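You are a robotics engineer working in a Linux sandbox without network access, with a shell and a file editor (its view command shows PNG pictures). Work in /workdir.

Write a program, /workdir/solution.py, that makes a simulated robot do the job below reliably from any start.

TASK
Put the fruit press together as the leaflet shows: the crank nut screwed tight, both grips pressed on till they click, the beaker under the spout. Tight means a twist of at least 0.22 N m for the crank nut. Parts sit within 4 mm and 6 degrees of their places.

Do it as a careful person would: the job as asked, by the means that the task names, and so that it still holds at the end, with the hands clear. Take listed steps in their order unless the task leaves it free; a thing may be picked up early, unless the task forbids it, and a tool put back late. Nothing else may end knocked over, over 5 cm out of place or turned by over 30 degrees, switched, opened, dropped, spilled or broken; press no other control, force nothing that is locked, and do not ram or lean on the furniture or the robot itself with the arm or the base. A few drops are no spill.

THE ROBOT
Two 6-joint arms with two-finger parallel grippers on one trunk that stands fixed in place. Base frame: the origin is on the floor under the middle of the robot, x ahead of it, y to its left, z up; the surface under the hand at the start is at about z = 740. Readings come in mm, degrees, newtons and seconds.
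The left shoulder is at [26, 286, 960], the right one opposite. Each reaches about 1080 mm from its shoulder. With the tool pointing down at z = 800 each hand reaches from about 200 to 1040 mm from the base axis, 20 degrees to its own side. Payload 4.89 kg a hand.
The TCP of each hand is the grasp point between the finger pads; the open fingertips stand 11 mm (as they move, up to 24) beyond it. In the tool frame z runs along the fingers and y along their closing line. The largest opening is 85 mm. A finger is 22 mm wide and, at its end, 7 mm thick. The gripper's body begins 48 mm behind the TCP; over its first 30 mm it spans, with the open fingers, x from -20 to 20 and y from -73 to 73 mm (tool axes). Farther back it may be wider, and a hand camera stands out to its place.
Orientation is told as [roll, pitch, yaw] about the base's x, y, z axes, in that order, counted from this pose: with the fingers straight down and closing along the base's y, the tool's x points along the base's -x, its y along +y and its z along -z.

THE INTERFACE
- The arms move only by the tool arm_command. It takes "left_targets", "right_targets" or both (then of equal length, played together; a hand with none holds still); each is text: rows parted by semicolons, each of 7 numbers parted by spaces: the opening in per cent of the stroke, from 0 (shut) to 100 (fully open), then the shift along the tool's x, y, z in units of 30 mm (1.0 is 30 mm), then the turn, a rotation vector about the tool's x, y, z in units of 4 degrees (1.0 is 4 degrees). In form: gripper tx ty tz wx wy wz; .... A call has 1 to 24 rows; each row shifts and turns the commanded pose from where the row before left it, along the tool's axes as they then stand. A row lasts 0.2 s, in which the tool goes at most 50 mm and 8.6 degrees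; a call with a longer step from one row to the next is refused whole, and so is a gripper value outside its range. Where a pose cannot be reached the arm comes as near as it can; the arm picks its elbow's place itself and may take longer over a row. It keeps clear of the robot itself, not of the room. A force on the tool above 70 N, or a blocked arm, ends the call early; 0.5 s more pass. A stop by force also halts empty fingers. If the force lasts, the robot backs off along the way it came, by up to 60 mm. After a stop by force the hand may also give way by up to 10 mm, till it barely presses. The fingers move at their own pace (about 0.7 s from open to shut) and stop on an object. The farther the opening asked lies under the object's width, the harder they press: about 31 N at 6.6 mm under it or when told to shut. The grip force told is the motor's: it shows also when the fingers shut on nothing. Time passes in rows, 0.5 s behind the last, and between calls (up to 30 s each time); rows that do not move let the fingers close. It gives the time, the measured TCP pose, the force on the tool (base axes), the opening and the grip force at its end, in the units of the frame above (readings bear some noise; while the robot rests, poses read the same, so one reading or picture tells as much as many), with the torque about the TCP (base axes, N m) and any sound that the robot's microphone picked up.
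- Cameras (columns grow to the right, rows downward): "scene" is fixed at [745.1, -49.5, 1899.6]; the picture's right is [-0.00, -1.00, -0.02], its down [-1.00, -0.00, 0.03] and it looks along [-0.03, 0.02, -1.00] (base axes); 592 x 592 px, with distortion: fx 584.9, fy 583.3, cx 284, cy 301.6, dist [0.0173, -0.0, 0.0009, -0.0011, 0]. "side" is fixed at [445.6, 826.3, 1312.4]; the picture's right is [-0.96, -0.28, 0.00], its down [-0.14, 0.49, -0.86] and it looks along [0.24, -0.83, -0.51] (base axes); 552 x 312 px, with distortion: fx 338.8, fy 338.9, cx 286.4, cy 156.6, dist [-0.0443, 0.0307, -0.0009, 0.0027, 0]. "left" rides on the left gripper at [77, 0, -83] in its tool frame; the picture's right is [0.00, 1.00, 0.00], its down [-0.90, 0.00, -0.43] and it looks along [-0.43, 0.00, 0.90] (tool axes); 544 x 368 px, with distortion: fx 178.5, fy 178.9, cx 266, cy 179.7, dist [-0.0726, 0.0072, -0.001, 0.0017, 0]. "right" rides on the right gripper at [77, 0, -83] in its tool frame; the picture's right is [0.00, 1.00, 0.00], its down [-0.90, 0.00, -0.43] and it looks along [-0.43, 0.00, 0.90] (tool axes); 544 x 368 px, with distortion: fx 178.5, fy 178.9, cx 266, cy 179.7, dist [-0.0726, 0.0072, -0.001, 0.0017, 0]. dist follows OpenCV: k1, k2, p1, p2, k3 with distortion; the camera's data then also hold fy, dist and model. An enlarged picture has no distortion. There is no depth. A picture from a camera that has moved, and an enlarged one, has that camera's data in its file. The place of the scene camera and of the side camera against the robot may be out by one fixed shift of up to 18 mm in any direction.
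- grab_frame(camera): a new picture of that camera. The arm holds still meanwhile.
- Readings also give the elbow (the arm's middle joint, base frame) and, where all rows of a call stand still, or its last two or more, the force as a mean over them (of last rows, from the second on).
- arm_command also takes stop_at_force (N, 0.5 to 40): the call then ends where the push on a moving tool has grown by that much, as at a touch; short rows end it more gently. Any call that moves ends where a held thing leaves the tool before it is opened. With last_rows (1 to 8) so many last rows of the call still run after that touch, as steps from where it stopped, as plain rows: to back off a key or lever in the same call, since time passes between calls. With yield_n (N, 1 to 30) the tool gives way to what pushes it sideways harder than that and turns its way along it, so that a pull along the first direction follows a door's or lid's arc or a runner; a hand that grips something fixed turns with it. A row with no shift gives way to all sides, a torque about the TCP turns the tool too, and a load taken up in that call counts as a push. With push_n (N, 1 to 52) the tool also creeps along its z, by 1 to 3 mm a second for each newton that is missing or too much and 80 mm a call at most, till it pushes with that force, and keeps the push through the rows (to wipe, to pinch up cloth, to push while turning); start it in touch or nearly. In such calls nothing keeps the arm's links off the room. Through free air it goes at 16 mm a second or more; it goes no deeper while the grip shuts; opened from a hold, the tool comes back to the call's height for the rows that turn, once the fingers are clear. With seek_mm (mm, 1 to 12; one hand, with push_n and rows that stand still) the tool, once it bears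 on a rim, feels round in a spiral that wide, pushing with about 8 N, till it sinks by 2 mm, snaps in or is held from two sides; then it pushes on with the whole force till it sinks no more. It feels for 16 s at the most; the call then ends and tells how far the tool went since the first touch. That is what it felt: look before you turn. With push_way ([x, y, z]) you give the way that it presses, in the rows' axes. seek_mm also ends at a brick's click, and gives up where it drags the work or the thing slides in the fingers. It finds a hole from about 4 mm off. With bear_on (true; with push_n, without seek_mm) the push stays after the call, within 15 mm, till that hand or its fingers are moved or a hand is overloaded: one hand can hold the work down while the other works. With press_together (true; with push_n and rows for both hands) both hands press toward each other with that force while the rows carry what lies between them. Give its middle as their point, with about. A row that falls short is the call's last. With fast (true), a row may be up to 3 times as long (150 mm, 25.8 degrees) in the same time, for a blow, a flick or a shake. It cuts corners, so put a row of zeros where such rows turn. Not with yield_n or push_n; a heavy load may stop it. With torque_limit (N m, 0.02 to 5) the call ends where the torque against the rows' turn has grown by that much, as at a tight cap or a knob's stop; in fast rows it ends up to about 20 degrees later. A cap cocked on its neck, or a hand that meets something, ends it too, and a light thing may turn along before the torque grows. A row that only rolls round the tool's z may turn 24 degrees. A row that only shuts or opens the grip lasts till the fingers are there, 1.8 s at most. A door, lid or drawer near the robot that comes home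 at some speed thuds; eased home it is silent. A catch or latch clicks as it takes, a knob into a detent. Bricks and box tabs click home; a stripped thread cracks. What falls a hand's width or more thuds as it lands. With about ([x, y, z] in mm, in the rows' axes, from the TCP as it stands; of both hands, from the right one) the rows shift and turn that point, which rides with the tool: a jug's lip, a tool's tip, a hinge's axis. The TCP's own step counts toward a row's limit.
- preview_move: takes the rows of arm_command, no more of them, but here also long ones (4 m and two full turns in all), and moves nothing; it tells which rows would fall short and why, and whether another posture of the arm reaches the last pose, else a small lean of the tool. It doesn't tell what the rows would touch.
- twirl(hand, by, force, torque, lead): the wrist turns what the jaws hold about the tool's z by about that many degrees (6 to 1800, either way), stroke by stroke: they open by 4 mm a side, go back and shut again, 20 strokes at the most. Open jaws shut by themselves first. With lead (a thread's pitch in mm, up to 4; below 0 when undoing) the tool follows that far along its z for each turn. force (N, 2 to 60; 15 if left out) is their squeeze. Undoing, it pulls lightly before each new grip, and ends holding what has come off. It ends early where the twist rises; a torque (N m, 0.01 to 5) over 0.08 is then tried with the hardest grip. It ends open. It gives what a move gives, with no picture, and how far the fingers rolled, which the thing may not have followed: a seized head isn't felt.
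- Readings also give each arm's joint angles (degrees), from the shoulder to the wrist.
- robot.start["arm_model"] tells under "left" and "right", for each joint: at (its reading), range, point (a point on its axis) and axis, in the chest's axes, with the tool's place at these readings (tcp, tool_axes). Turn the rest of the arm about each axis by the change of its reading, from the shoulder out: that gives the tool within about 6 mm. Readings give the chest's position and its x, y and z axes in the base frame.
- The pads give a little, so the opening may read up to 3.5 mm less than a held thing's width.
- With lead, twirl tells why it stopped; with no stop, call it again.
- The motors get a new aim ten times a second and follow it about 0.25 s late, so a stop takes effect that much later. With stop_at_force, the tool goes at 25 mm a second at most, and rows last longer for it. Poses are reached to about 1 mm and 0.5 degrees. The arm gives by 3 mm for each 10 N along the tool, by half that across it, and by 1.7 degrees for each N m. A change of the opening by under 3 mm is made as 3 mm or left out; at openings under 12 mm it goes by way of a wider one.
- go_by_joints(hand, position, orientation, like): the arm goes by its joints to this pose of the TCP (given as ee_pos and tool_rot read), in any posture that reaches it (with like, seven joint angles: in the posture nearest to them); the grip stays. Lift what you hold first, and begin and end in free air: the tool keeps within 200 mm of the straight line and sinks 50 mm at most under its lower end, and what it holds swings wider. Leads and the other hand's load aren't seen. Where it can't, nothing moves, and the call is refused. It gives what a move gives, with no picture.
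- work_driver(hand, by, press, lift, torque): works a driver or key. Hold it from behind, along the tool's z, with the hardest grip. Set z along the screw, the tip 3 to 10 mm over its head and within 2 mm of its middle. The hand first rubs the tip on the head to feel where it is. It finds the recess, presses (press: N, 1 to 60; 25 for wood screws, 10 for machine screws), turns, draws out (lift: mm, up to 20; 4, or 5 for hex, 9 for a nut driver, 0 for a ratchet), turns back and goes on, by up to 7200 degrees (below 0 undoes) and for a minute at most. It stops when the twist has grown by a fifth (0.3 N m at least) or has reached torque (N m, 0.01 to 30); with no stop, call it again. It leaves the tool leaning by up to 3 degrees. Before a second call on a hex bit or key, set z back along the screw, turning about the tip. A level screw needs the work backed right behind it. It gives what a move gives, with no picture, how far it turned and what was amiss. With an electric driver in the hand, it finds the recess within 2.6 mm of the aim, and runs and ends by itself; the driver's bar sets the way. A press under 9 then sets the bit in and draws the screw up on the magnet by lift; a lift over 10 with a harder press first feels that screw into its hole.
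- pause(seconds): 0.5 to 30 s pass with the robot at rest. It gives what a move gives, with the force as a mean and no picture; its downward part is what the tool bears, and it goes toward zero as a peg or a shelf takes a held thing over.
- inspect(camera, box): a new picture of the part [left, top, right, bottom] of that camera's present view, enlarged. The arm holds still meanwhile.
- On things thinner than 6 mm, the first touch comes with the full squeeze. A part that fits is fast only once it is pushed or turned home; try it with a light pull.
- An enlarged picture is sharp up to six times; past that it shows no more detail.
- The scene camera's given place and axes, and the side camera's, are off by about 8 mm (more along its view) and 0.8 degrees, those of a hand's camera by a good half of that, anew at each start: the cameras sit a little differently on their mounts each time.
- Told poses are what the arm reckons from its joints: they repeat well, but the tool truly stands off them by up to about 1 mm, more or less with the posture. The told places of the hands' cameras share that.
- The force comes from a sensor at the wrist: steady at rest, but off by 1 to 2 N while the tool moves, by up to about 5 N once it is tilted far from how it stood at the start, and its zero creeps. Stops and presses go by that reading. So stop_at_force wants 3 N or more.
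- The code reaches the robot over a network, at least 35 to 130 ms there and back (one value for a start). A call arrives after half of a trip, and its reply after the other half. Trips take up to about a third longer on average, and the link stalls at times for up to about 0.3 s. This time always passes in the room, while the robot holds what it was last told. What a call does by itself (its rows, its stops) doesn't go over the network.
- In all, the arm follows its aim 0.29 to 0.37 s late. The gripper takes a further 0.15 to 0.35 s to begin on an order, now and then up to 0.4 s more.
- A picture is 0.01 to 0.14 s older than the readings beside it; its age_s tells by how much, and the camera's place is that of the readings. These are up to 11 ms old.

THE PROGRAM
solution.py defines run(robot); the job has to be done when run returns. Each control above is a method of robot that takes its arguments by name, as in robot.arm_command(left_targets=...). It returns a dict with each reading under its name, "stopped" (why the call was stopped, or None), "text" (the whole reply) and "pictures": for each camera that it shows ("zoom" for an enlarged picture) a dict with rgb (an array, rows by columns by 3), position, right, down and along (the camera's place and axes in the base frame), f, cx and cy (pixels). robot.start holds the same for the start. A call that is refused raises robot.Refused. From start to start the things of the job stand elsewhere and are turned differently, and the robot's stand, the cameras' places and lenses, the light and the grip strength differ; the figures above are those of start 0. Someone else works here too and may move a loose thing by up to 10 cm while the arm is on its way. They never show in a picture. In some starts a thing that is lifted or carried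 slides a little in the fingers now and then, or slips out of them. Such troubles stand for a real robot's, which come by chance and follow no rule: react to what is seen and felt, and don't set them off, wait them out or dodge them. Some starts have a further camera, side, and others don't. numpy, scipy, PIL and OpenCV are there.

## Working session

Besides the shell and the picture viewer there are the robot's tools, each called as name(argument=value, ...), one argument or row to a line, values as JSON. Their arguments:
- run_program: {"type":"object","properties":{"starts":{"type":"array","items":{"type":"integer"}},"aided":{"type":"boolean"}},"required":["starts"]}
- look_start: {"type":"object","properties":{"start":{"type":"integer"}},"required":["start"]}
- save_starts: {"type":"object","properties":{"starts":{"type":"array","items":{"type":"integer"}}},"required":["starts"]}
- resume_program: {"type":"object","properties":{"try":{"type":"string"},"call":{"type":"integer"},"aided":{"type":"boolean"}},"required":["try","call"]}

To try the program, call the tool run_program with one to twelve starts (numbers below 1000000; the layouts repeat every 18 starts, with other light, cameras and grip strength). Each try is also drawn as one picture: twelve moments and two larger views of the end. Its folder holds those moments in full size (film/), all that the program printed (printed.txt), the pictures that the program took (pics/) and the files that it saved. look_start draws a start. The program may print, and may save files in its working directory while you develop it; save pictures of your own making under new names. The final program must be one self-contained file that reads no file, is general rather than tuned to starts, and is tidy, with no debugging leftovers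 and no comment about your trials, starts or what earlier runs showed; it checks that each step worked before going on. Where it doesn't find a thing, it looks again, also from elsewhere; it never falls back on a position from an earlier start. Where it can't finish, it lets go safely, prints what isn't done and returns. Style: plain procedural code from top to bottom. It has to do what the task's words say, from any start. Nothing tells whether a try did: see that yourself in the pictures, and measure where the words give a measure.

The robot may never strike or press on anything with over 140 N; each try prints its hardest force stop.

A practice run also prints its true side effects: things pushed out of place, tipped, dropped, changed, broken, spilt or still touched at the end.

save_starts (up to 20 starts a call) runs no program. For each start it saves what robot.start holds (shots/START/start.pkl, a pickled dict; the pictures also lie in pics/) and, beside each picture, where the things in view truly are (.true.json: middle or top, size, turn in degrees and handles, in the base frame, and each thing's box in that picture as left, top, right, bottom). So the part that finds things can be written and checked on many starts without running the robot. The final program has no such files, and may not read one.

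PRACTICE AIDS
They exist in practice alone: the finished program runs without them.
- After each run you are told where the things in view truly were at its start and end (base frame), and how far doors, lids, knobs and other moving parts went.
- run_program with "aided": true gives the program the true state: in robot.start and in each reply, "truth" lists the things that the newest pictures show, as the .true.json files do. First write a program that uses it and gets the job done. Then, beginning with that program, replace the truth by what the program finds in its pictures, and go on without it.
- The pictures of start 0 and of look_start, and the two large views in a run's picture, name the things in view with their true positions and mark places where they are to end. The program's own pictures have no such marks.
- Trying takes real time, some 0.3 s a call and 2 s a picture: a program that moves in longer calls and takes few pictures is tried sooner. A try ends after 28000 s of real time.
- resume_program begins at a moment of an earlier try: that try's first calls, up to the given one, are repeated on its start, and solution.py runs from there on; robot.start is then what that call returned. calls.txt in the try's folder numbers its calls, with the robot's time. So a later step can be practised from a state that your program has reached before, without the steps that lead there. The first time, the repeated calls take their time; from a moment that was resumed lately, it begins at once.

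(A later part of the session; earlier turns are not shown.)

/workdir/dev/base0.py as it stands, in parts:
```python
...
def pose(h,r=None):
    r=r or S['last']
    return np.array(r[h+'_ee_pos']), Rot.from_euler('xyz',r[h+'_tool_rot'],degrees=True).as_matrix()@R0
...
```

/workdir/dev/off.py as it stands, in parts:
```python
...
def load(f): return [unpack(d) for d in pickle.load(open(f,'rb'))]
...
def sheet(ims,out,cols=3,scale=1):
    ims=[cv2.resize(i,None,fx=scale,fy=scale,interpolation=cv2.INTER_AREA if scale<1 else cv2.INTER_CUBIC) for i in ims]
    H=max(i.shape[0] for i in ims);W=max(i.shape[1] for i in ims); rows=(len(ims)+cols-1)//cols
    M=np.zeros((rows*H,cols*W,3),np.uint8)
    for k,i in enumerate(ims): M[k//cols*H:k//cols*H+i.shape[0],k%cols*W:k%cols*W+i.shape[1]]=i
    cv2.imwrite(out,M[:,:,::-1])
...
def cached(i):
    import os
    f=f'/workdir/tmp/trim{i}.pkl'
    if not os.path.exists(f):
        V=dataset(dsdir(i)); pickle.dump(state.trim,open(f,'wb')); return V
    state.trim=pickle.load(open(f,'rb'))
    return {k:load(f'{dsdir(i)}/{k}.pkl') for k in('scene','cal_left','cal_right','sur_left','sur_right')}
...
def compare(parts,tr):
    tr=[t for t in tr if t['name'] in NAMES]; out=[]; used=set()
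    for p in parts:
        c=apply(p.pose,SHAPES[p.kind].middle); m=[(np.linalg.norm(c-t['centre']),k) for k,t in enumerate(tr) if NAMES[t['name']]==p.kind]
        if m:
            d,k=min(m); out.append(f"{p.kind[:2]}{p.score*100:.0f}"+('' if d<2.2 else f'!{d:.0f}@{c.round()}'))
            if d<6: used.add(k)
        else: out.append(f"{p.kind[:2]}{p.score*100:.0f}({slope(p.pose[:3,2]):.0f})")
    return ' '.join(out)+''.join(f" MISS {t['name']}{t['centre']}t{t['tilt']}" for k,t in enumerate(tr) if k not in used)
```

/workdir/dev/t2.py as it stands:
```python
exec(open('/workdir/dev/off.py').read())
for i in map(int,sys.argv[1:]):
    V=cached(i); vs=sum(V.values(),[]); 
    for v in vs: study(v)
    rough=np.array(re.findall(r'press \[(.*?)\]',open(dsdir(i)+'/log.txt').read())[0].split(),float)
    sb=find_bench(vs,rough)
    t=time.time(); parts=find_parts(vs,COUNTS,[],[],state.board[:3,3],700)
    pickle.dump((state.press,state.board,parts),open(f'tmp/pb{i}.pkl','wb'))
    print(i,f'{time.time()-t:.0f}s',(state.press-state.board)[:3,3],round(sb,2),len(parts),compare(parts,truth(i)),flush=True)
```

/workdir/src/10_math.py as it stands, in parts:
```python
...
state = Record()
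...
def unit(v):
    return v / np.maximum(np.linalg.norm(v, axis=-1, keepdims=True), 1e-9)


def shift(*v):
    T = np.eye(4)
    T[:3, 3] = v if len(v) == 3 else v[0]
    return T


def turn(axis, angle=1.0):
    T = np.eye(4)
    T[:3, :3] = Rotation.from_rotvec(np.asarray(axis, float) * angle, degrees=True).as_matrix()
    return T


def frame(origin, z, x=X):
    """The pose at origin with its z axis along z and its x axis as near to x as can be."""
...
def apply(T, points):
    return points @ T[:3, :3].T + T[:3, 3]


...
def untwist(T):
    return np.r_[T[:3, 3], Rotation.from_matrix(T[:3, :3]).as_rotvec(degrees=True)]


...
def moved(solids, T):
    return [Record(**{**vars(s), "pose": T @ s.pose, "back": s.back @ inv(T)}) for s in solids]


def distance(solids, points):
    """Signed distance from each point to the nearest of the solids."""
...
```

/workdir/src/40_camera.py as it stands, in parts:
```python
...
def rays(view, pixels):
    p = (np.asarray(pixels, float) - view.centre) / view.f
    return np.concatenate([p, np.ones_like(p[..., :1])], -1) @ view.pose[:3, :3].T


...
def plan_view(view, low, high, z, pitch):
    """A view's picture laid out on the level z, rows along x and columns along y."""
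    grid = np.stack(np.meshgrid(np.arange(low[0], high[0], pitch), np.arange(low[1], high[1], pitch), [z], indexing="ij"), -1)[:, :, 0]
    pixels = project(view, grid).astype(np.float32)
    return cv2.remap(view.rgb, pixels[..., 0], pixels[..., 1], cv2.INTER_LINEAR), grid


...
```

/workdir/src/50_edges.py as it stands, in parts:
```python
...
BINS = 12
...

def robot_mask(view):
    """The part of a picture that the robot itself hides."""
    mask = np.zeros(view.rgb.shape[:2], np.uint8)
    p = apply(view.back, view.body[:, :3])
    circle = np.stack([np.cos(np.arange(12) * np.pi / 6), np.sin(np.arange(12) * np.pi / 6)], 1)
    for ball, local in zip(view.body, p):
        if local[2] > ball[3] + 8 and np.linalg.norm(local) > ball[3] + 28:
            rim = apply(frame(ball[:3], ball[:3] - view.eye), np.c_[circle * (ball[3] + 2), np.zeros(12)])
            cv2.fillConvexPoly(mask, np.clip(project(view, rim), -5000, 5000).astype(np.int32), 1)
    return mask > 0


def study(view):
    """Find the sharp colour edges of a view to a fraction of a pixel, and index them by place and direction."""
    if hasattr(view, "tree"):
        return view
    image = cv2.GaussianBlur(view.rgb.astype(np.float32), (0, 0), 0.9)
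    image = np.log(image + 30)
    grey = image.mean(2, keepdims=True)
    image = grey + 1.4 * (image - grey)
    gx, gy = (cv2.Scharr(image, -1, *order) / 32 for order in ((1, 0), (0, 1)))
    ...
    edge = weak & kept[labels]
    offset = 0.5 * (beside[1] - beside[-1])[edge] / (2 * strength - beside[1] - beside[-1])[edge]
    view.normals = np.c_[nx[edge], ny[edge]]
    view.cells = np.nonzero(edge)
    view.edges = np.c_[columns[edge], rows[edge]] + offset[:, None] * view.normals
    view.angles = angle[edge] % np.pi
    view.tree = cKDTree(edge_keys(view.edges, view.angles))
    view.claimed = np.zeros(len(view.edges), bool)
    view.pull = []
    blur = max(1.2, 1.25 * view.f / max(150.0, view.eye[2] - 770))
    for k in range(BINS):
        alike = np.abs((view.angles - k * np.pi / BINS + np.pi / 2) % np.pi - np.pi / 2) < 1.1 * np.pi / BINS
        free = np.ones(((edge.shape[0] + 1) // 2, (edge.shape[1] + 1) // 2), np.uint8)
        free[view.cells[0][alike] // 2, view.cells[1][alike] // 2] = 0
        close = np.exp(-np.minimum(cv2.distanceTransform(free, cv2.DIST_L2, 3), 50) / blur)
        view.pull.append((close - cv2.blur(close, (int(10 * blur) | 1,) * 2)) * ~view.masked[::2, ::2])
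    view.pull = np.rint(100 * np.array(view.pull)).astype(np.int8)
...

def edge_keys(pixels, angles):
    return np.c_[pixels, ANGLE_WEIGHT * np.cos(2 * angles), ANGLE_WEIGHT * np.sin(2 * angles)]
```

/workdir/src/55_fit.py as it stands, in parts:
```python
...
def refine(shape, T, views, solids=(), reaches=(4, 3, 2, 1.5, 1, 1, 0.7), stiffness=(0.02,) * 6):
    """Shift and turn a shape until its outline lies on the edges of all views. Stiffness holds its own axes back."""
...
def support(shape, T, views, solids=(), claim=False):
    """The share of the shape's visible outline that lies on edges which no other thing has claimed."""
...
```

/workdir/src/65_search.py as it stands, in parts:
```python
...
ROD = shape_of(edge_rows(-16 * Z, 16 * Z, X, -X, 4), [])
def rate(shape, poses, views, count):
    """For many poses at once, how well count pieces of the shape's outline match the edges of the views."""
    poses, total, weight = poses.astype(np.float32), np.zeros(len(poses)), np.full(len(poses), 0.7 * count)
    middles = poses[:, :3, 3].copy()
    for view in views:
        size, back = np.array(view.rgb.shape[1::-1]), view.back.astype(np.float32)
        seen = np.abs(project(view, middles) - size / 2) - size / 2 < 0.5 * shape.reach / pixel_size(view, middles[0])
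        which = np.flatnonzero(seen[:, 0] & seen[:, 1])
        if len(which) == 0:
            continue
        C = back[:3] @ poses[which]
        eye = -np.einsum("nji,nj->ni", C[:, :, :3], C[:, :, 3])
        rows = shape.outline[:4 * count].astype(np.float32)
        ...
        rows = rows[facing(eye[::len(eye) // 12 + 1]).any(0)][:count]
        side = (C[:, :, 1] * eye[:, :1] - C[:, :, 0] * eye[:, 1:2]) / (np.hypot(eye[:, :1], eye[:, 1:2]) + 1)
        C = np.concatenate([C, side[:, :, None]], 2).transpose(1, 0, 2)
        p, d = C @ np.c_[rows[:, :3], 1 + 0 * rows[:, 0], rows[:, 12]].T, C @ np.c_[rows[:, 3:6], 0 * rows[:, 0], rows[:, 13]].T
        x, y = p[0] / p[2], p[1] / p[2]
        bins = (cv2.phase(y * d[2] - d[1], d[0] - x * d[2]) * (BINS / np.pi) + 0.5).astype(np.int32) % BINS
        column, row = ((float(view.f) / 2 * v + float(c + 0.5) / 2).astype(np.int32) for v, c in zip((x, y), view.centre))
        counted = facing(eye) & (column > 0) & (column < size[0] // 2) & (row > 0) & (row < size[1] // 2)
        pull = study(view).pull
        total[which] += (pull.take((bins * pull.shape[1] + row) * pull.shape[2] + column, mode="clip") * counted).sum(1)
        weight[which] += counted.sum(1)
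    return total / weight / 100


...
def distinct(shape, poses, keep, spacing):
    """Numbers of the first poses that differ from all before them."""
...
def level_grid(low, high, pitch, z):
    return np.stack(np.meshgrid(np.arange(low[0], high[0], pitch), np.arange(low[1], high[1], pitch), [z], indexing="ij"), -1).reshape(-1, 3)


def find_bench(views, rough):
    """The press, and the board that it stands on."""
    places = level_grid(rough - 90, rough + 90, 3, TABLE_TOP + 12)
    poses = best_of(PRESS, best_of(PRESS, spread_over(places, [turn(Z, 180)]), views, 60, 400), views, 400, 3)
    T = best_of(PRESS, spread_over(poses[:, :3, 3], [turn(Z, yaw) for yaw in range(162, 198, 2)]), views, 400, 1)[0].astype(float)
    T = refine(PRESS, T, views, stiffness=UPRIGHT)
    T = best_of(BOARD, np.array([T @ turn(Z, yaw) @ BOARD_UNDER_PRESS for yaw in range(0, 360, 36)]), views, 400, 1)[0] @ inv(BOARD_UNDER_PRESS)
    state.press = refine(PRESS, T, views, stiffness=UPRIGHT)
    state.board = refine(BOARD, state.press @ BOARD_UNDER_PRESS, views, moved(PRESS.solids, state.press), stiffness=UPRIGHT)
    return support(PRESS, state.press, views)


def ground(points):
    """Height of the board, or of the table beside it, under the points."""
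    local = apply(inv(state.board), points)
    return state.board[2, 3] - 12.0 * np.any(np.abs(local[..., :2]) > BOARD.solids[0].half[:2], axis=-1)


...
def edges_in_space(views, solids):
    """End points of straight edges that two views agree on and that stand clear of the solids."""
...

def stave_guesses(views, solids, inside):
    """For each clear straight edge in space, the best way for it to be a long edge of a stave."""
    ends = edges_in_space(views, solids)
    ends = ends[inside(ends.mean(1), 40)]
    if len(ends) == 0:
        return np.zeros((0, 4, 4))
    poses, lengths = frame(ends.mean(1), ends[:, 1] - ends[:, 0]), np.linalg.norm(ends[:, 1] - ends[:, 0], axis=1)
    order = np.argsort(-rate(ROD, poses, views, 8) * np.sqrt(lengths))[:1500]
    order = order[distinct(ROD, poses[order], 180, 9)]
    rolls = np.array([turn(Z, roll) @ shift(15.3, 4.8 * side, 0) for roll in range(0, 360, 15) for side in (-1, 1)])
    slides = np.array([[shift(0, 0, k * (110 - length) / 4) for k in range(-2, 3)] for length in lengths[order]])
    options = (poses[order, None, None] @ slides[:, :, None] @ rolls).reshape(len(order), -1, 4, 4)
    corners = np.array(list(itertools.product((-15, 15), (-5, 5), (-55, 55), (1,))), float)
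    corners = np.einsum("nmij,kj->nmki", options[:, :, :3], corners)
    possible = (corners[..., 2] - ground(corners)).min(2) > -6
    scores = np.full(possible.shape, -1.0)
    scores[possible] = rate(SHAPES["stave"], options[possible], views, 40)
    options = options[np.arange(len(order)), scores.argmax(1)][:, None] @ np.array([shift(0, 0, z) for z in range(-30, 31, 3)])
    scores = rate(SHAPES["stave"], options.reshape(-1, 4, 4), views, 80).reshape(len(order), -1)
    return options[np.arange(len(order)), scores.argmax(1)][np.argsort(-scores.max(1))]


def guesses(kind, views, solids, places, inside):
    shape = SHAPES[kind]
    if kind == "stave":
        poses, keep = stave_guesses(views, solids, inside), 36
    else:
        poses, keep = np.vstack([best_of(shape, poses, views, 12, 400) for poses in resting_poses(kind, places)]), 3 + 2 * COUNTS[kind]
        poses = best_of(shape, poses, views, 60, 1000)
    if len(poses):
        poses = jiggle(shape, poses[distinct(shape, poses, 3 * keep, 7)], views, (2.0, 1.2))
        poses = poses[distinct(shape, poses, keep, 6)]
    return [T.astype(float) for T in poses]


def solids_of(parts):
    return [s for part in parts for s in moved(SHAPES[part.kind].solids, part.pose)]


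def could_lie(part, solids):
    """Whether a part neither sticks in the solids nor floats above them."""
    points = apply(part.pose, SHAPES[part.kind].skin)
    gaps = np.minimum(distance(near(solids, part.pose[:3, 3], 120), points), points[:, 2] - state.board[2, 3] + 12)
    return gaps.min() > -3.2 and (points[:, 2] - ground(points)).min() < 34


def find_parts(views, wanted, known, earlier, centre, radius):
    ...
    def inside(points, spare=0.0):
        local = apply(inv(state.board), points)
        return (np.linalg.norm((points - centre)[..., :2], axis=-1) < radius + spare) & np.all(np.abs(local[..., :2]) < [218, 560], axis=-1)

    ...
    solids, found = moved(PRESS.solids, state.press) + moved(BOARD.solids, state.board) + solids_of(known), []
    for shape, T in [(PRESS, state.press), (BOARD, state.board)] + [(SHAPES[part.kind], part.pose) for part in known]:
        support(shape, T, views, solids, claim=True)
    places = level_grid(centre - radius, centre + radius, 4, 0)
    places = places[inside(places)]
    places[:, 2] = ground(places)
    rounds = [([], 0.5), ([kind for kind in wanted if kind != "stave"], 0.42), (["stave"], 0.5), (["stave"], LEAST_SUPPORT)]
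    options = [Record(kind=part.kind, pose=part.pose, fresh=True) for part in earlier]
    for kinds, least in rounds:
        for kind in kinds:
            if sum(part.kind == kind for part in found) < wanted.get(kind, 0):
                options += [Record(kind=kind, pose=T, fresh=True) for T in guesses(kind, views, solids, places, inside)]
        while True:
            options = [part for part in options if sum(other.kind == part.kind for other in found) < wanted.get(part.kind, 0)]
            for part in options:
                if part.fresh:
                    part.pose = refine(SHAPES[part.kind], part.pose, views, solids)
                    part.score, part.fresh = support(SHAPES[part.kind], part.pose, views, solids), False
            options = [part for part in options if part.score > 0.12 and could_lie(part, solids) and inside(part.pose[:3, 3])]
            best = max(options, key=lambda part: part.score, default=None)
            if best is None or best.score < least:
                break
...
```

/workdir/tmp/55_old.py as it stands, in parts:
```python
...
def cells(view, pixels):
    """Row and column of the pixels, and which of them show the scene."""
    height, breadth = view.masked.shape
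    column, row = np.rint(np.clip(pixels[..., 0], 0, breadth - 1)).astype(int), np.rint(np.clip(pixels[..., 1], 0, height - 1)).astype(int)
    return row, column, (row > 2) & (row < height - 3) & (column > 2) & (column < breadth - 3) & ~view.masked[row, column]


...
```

View /workdir/tmp/a.png

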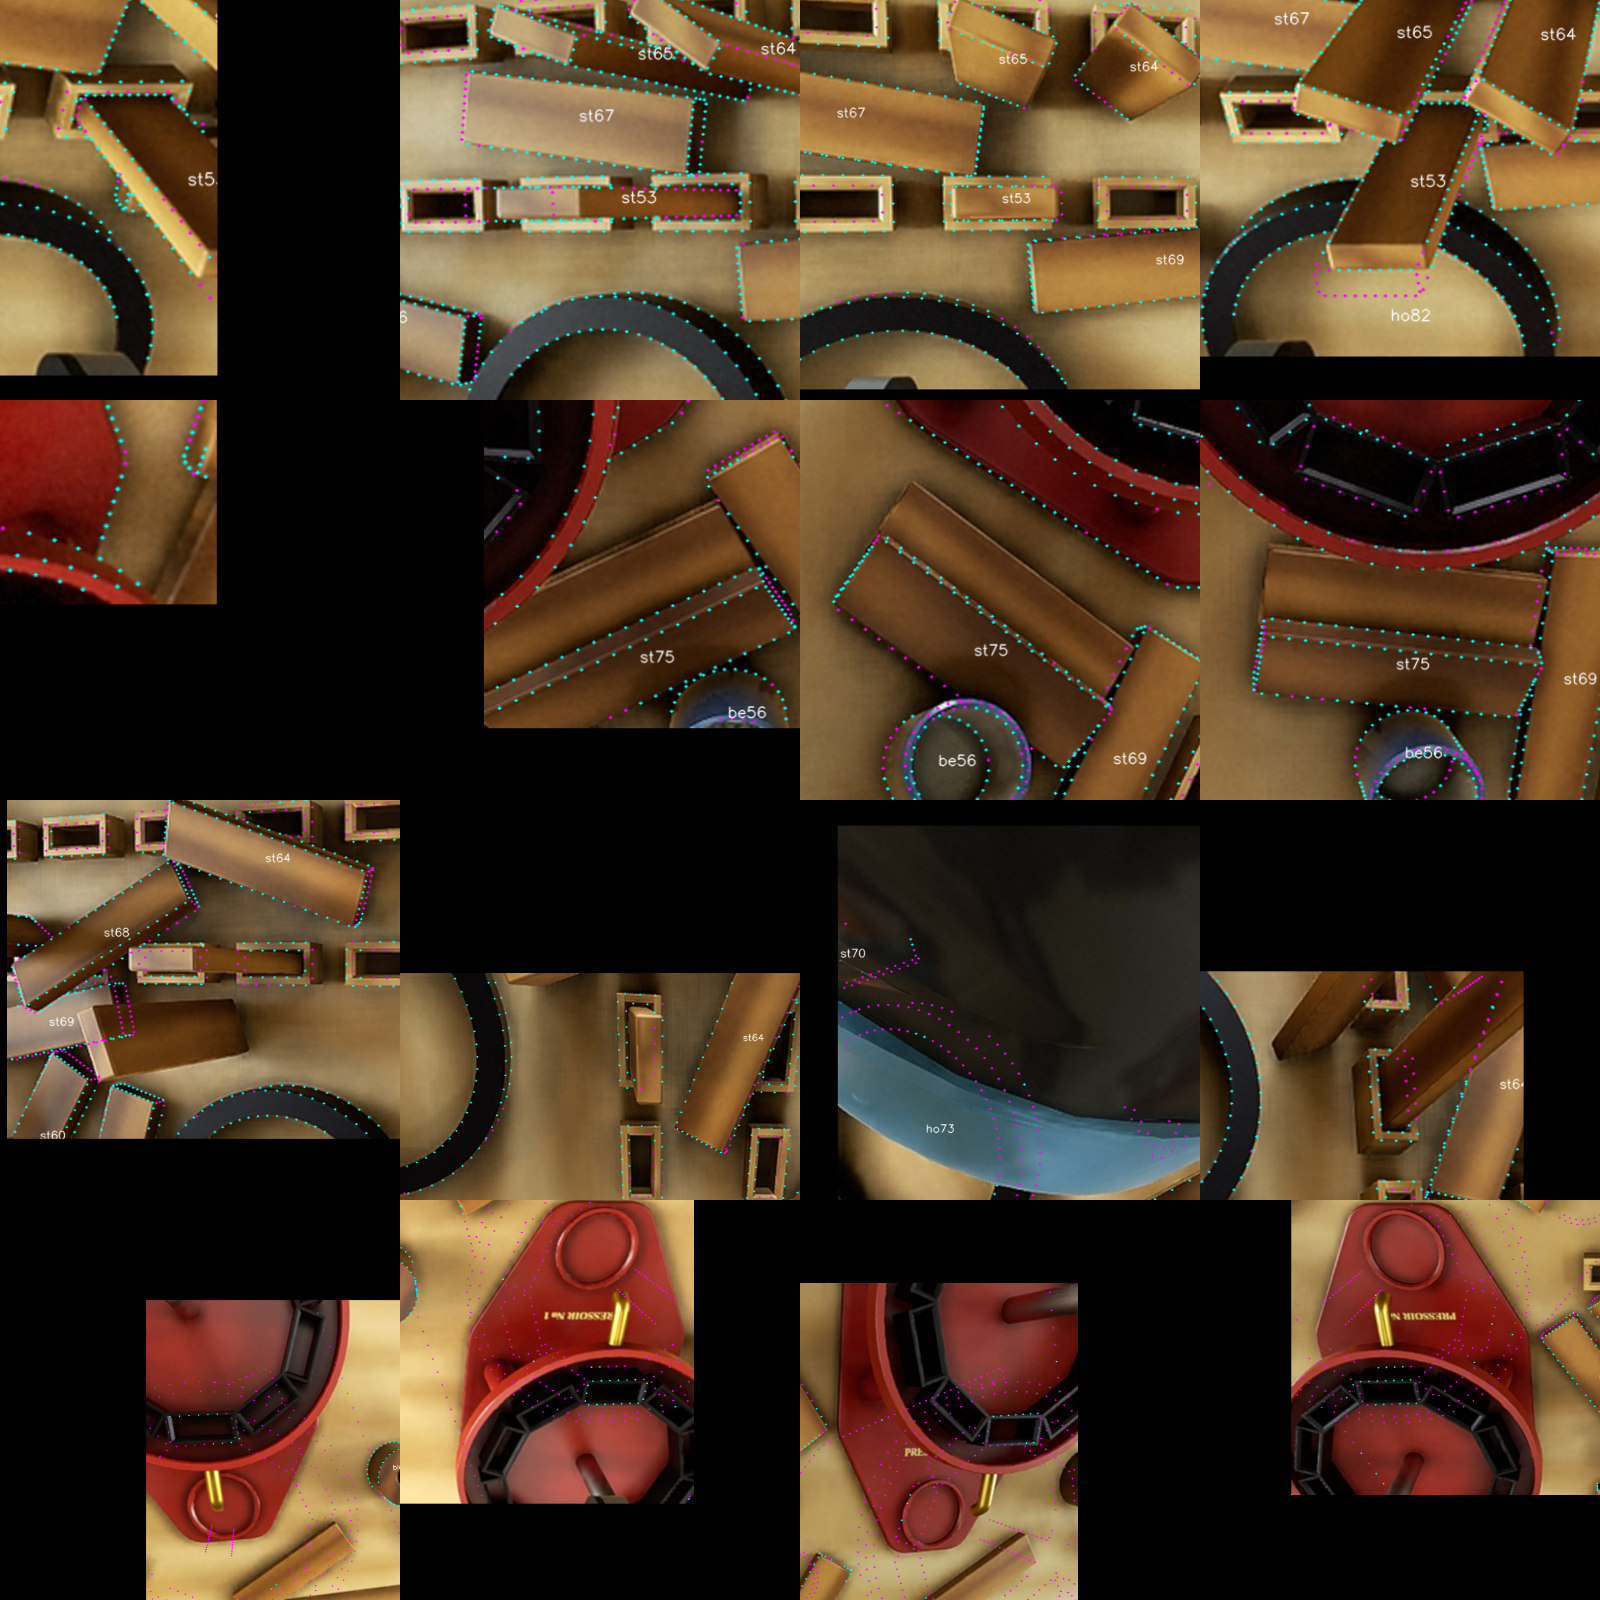

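```bash
cd /workdir; python3 - <<'E'
p='/workdir/src/50_edges.py'; s=open(p).read()
a=s.index("def robot_mask"); b=s.index("def study")
s=s[:a]+'''def robot_mask(view):
    """The part of a picture that the robot itself hides."""
    height, breadth = view.rgb.shape[:2]
    sight = unit(rays(view, np.mgrid[1.5:breadth:4, 1.5:height:4].T)).astype(np.float32)
    offset = view.body[:, :3] - view.eye
    square = (offset**2).sum(1) - (view.body[:, 3] + 1.5) ** 2
    clear_of_lens = np.linalg.norm(offset, axis=1) > view.body[:, 3] + 28
    mask = np.any(sight @ offset[clear_of_lens].T.astype(np.float32) > np.sqrt(square[clear_of_lens]), axis=2)
    return cv2.resize(mask.astype(np.uint8), (breadth, height), interpolation=cv2.INTER_NEAREST) > 0


'''+s[b:]
a=s.index("    view.pull = []"); b=s.index("def edge_keys")
s=s[:a]+'''    map_edges(view)
    return view


def map_edges(view):
    """For each direction, a half-size map of how near the unclaimed edges are, less the mean round about."""
    blur, maps = max(1.2, 1.25 * view.f / max(150.0, view.eye[2] - 770)), []
    for k in range(BINS):
        alike = (np.abs((view.angles - k * np.pi / BINS + np.pi / 2) % np.pi - np.pi / 2) < 1.1 * np.pi / BINS) & ~view.claimed
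        free = np.ones(view.masked[::2, ::2].shape, np.uint8)
        free[view.cells[0][alike] // 2, view.cells[1][alike] // 2] = 0
        close = np.exp(-np.minimum(cv2.distanceTransform(free, cv2.DIST_L2, 3), 50) / blur)
        maps.append(close - cv2.blur(close, (int(10 * blur) | 1,) * 2))
    view.pull = np.rint(100 * np.array(maps)).astype(np.int8)


'''+s[b:]
open(p,'w').write(s)
p='/workdir/src/65_search.py'; s=open(p).read()
s=s.replace('''    for kinds, least in rounds:
        for kind in kinds:
            if sum(part.kind == kind for part in found) < wanted.get(kind, 0):
                options += [Record(kind=kind, pose=T, fresh=True) for T in guesses(kind, views, solids, places, inside)]
''','''    for kinds, least in rounds:
        kinds = [kind for kind in kinds if sum(part.kind == kind for part in found) < wanted.get(kind, 0)]
        for view in views if kinds else []:
            map_edges(view)
        options += [Record(kind=kind, pose=T, fresh=True) for kind in kinds for T in guesses(kind, views, solids, places, inside)]
''')
s=s.replace("level_grid(rough - 90, rough + 90, 3,","level_grid(rough - 130, rough + 130, 3,")
open(p,'w').write(s)
p='/workdir/dev/off.py'; s=open(p).read()
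s=s.replace("out=[]; used=set()","out=[]; used=set(); errs=[]").replace("if d<6: used.add(k)","if d<6: used.add(k); errs.append(np.r_[c-tr[k]['centre'],c[1]])").replace("d<2.2","d<3.5")
s=s.replace("    return ' '.join(out)+","    e=np.array(errs); mid=state.press[1,3]\n    return str(e[e[:,3]>mid,:3].mean(0).round(1))+str(e[e[:,3]<mid,:3].mean(0).round(1))+' '.join(o for o in out if '!' in o or int(o[2:4])<50)+")
open(p,'w').write(s)
E
export OMP_NUM_THREADS=1 OPENBLAS_NUM_THREADS=1; (python3 dev/t2.py 0 1 2 3 4 6 7 8 9 > tmp/o1 2>&1 &  python3 dev/t2.py 5 10 11 12 13 14 15 16 17 > tmp/o2 2>&1; wait); cat tmp/o1 tmp/o2
```

```text
0 24s [50.02 -0.11 -0.09] 0.56 20 [0.8 0.6 0.2][ 0.5  0.4 -0. ]st52!13@[683. 309. 820.] MISS oak stave[682.0, 308.0, 807.0]t0
1 24s [50.1  -0.31  0.1 ] 0.54 20 [ 0.1  0.  -0.3][-1.1 -0.7  0.3]
2 24s [49.96 -0.33  0.52] 0.61 20 [ 1.1 -0.4 -0.8][ 1.  -0.8 -0.4]
3 24s [50.23 -0.21  0.55] 0.61 20 [-0.3 -0.6  0.2][-0.5 -0.2 -0.2]
4 23s [50.1  -0.48  0.17] 0.6 20 [-0.5  0.   0.4][-0.2 -0.5 -0.4]
6 21s [49.94 -0.25  0.28] 0.58 20 [ 0.5 -1.   0.5][-0.6 -0.9  0.5]
7 21s [50.17 -0.38 -0.82] 0.54 20 [0.7 0.2 0.3][ 1.5 -0.7 -0.7]be48(1)
8 25s [49.97  0.21  0.5 ] 0.61 20 [-0.7  0.1  1. ][-0.8  0.6  0.5]
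9 23s [50.01  0.13  0.59] 0.57 20 [ 0.2 -1.   0.2][ 0.4 -0.5 -0.3]be48(2)
5 22s [50.1  -0.49 -0.72] 0.58 20 [-0.2  0.4  0.2][-0.3 -0.4  0.1]be37(6)
10 24s [50.28 -0.12 -0.4 ] 0.62 20 [-0.2  0.2  0.5][ 0.8  0.1 -0.5]
11 25s [50.11 -0.46 -0.19] 0.61 20 [0.5 0.1 0.2][ 0.4 -0.5 -0.2]
12 25s [49.98 -0.04  0.75] 0.6 20 [ 0.4 -0.   0.1][-0.5  0.3 -0.1]be48(1)
13 24s [49.97 -0.18  0.39] 0.62 20 [0.2 0.3 0.3][ 0.1  0.2 -0.1]
14 28s [49.8  -0.49  0.62] 0.55 20 [ 1.8  0.1 -1.8][ 1.5 -0.8 -1.5]
15 26s [50.13 -0.17  0.4 ] 0.63 20 [-0.3  0.4  0.3][-0.8  0.4 -0.3]st39!101@[204. 339. 782.] MISS oak stave[332.0, 408.0, 807.0]t0
16 23s [50.09  0.18  0.42] 0.58 20 [ 0.4 -0.1 -0.1][ 0.2  0.6 -0.6]
17 24s [50.01 -0.11  0.18] 0.57 20 [ 0.8 -0.1 -0. ][ 0.  -0.1  0.2]cr46(0)
```

```bash
cd /workdir; cat > dev/t1.py <<'E'
exec(open('/workdir/dev/off.py').read())
for i,c in((0,(682,308,807)),(15,(332,408,807))):
    V=cached(i); vs=sum(V.values(),[]); state.press,state.board,parts=pickle.load(open(f'tmp/pb{i}.pkl','rb'))
    parts=[p for p in parts if np.linalg.norm(p.pose[:3,3]-c)>20 and p.score>.45]
    so=moved(PRESS.solids,state.press)+moved(BOARD.solids,state.board)+solids_of(parts)
    S=SHAPES['stave']; T=shift(*c)@turn(Z,90); T=refine(S,T,vs,so); print(untwist(T),support(S,T,vs,so),could_lie(Record(kind='stave',pose=T),so))
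    for shape,Tp in [(PRESS,state.press),(BOARD,state.board)]+[(SHAPES[p.kind],p.pose) for p in parts]: support(shape,Tp,vs,so,claim=True)
    print(support(S,T,vs,so))
    for v in vs: map_edges(study(v))
    print(rate(S,np.array([T@shift(0,0,z) for z in range(-6,20,2)]),vs,80))
    e=edges_in_space(vs,so); d=distance(moved(S.solids,T),e); print(len(e),e[np.abs(d).max(1)<3].round().reshape(-1,6))
    G=stave_guesses(vs,so,lambda p,s:np.ones(len(p),bool)); print([(k,G[k][:3,3]) for k in range(len(G)) if np.linalg.norm(G[k][:3,3]-c)<25][:6])
E
python3 dev/t1.py
```

```text
[683.04 308.97 807.25  -0.17  -0.74  90.12] 0.6650255351852454 True
0.5446733193052105
[0.19 0.19 0.21 0.24 0.23 0.24 0.24 0.22 0.24 0.25 0.25 0.24 0.22]
5279 [[688. 294. 769. 688. 294. 861.]
 [688. 294. 769. 688. 294. 860.]
 [688. 292. 766. 682. 327. 756.]
 [688. 295. 773. 687. 295. 860.]
 [688. 295. 773. 687. 295. 860.]
 [688. 295. 767. 688. 295. 856.]
 [688. 295. 767. 688. 295. 856.]
 [689. 295. 861. 687. 323. 863.]
 [688. 294. 770. 688. 294. 861.]
 [688. 294. 770. 688. 294. 860.]
 [688. 295. 776. 688. 295. 859.]
 [688. 295. 776. 688. 295. 859.]
 [688. 295. 766. 688. 295. 857.]
 [688. 295. 766. 688. 295. 857.]
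 [689. 295. 860. 686. 323. 863.]
 [687. 320. 847. 688. 320. 759.]
 [678. 324. 860. 678. 324. 778.]
 [688. 322. 860. 688. 294. 861.]]
[(9, array([682.98, 309.11, 820.6 ]))]
[331.59 408.1  807.8    0.4    0.21  89.75] 0.6156445998850535 True
0.6028132302677619
[0.09 0.09 0.09 0.1  0.1  0.11 0.1  0.1  0.1  0.1  0.09 0.08 0.08]
5066 [[336. 394. 770. 337. 394. 821.]
 [337. 424. 856. 336. 423. 776.]]
[]
```

```bash
cd /workdir; python3 - <<'E'
p='/workdir/src/65_search.py'; s=open(p).read()
a=s.index("def stave_guesses"); b=s.index("def guesses")
s=s[:a]+'''def grounded(poses):
    """Poses of staves, the steep ones slid along their length till they stand on the ground; and how high each one floats."""
    corners = np.einsum("...ij,kj->...ki", poses[..., :3, :], np.array(list(itertools.product((-15, 15), (-5, 5), (-55, 55), (1,))), float))
    height, steep = (corners[..., 2] - ground(corners)).min(-1), np.abs(poses[..., 2, 2]) > 0.6
    poses[steep, :3, 3] -= poses[steep, :3, 2] * (height[steep] / poses[steep, 2, 2])[:, None]
    return poses, np.where(steep, 0, height)


def stave_guesses(views, solids, inside):
    """For each clear straight edge in space, the best way for it to be a long edge of a stave."""
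    ends = edges_in_space(views, solids)
    ends = ends[inside(ends.mean(1), 40)]
    if len(ends) == 0:
        return np.zeros((0, 4, 4))
    poses, lengths = frame(ends.mean(1), ends[:, 1] - ends[:, 0]), np.linalg.norm(ends[:, 1] - ends[:, 0], axis=1)
    order = np.argsort(-rate(ROD, poses, views, 8) * np.sqrt(lengths))[:2000]
    order = order[distinct(ROD, poses[order], 160, 9)]
    rolls = np.array([turn(Z, roll) @ shift(15.3, 4.8 * side, 0) for roll in range(0, 360, 15) for side in (-1, 1)])
    slides = np.array([[shift(0, 0, k * (110 - length) / 4) for k in range(-2, 3)] for length in lengths[order]])
    options = (poses[order, None, None] @ slides[:, :, None] @ rolls).reshape(len(order), -1, 4, 4)
    for count, variants in ((40, [shift(0, 0, z) for z in range(-24, 25, 3)]), (90, [HOME])):
        options, height = grounded(options)
        scores, possible = np.full(height.shape, -1.0), (height > -6) & (height < 36)
        scores[possible] = rate(SHAPES["stave"], options[possible], views, count)
        options = options[np.arange(len(order)), scores.argmax(1), None] @ np.array(variants)
    return options[np.argsort(-scores.max(1)), 0]


'''+s[b:]
s=s.replace("    middles = poses[:, :3, 3].copy()\n    for view in views:","    middles = poses[:, :3, 3].copy()\n    for view in views if len(poses) else []:")
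s=s.replace('''        pull = study(view).pull
        total[which] += (pull.take((bins * pull.shape[1] + row) * pull.shape[2] + column, mode="clip") * counted).sum(1)
''','''        pull = study(view).pull
        pull = pull.take((bins * pull.shape[1] + row) * pull.shape[2] + column, mode="clip")
        counted &= pull > -128
        total[which] += (pull * counted).sum(1)
''')
open(p,'w').write(s)
p='/workdir/src/50_edges.py'; s=open(p).read()
s=s.replace("    view.pull = np.rint(100 * np.array(maps)).astype(np.int8)","    view.pull = np.where(view.masked[::2, ::2], -128, np.rint(100 * np.array(maps))).astype(np.int8)")
open(p,'w').write(s)
E
export OMP_NUM_THREADS=1 OPENBLAS_NUM_THREADS=1; (python3 dev/t2.py 0 1 2 3 4 6 7 8 9 > tmp/o1 2>&1 &  python3 dev/t2.py 5 10 11 12 13 14 15 16 17 > tmp/o2 2>&1; wait); cat tmp/o1 tmp/o2
cat > dev/t4.py <<'E'
exec(open('/workdir/dev/off.py').read())
ims=[]
for i in range(18):
    V=cached(i); state.press,state.board,parts=pickle.load(open(f'tmp/pb{i}.pkl','rb')); c=state.board[:3,3]
    acc=None
    for v in V['scene']:
        im,g=plan_view(v,c[:2]-[230,540],c[:2]+[200,500],760,1.65)
        acc=im if acc is None else np.where(acc.max(2,keepdims=True)>0,acc,im)
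    acc=np.ascontiguousarray(acc[::-1,::-1]); 
    for p in parts:
        if p.kind in('grip','beaker','crank'):
            q=apply(p.pose,SHAPES[p.kind].middle); u=((c[1]+500-q[1])/1.65,(c[0]+200-q[0])/1.65); cv2.circle(acc,tuple(map(int,u)),18,(0,255,255),1)
    cv2.putText(acc,str(i),(5,20),0,.7,(255,255,255),2); ims.append(acc)
sheet(ims,'tmp/a.png',3)
E
python3 dev/t4.py
```

```text
0 25s [50.02 -0.11 -0.09] 0.56 20 [0.8 0.6 0.2][ 0.5  0.4 -0. ]
1 23s [50.1  -0.31  0.1 ] 0.54 20 [ 0.   0.1 -0.4][-1.1 -0.7  0.3]
2 23s [49.96 -0.33  0.52] 0.61 20 [ 1.1 -0.4 -0.8][ 1.  -0.8 -0.4]
3 20s [50.23 -0.21  0.55] 0.61 20 [-0.3 -0.6  0.2][-0.5 -0.2 -0.2]
4 19s [50.1  -0.48  0.17] 0.6 20 [-0.5  0.   0.4][-0.2 -0.5 -0.4]
6 20s [49.94 -0.25  0.28] 0.58 20 [ 0.4 -1.   0.5][-0.7 -0.9  0.5]
7 19s [50.17 -0.38 -0.82] 0.54 20 [0.7 0.1 0.3][ 1.5 -0.7 -0.7]be48(1)
8 22s [49.97  0.21  0.5 ] 0.61 20 [-0.7  0.1  1. ][-0.8  0.6  0.5]
9 20s [50.01  0.13  0.59] 0.57 20 [ 0.2 -1.   0.3][ 0.4 -0.5 -0.3]be48(2)
5 23s [50.1  -0.49 -0.72] 0.58 20 [-0.2  0.4  0.2][-0.3 -0.4  0. ]be37(6)
10 23s [50.28 -0.12 -0.4 ] 0.62 20 [-0.2  0.2  0.5][ 0.8  0.1 -0.5]
11 22s [50.11 -0.46 -0.19] 0.61 20 [0.5 0.1 0.2][ 0.4 -0.5 -0.2]
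12 21s [49.98 -0.04  0.75] 0.6 20 [ 0.4 -0.   0. ][-0.5  0.3 -0.1]be48(1)
13 20s [49.97 -0.18  0.39] 0.62 20 [0.2 0.3 0.2][ 0.1  0.2 -0.1]
14 24s [49.8  -0.49  0.62] 0.55 20 [ 1.8  0.1 -1.8][ 1.5 -0.8 -1.5]
15 21s [50.13 -0.17  0.4 ] 0.63 20 [-0.3  0.4  0.4][-0.8  0.4 -0.3]
16 20s [50.09  0.18  0.42] 0.58 20 [ 0.4 -0.1 -0.1][ 0.2  0.5 -0.6]
17 21s [50.01 -0.11  0.18] 0.57 20 [ 0.8 -0.1 -0. ][ 0.  -0.1  0.2]cr46(0)
```

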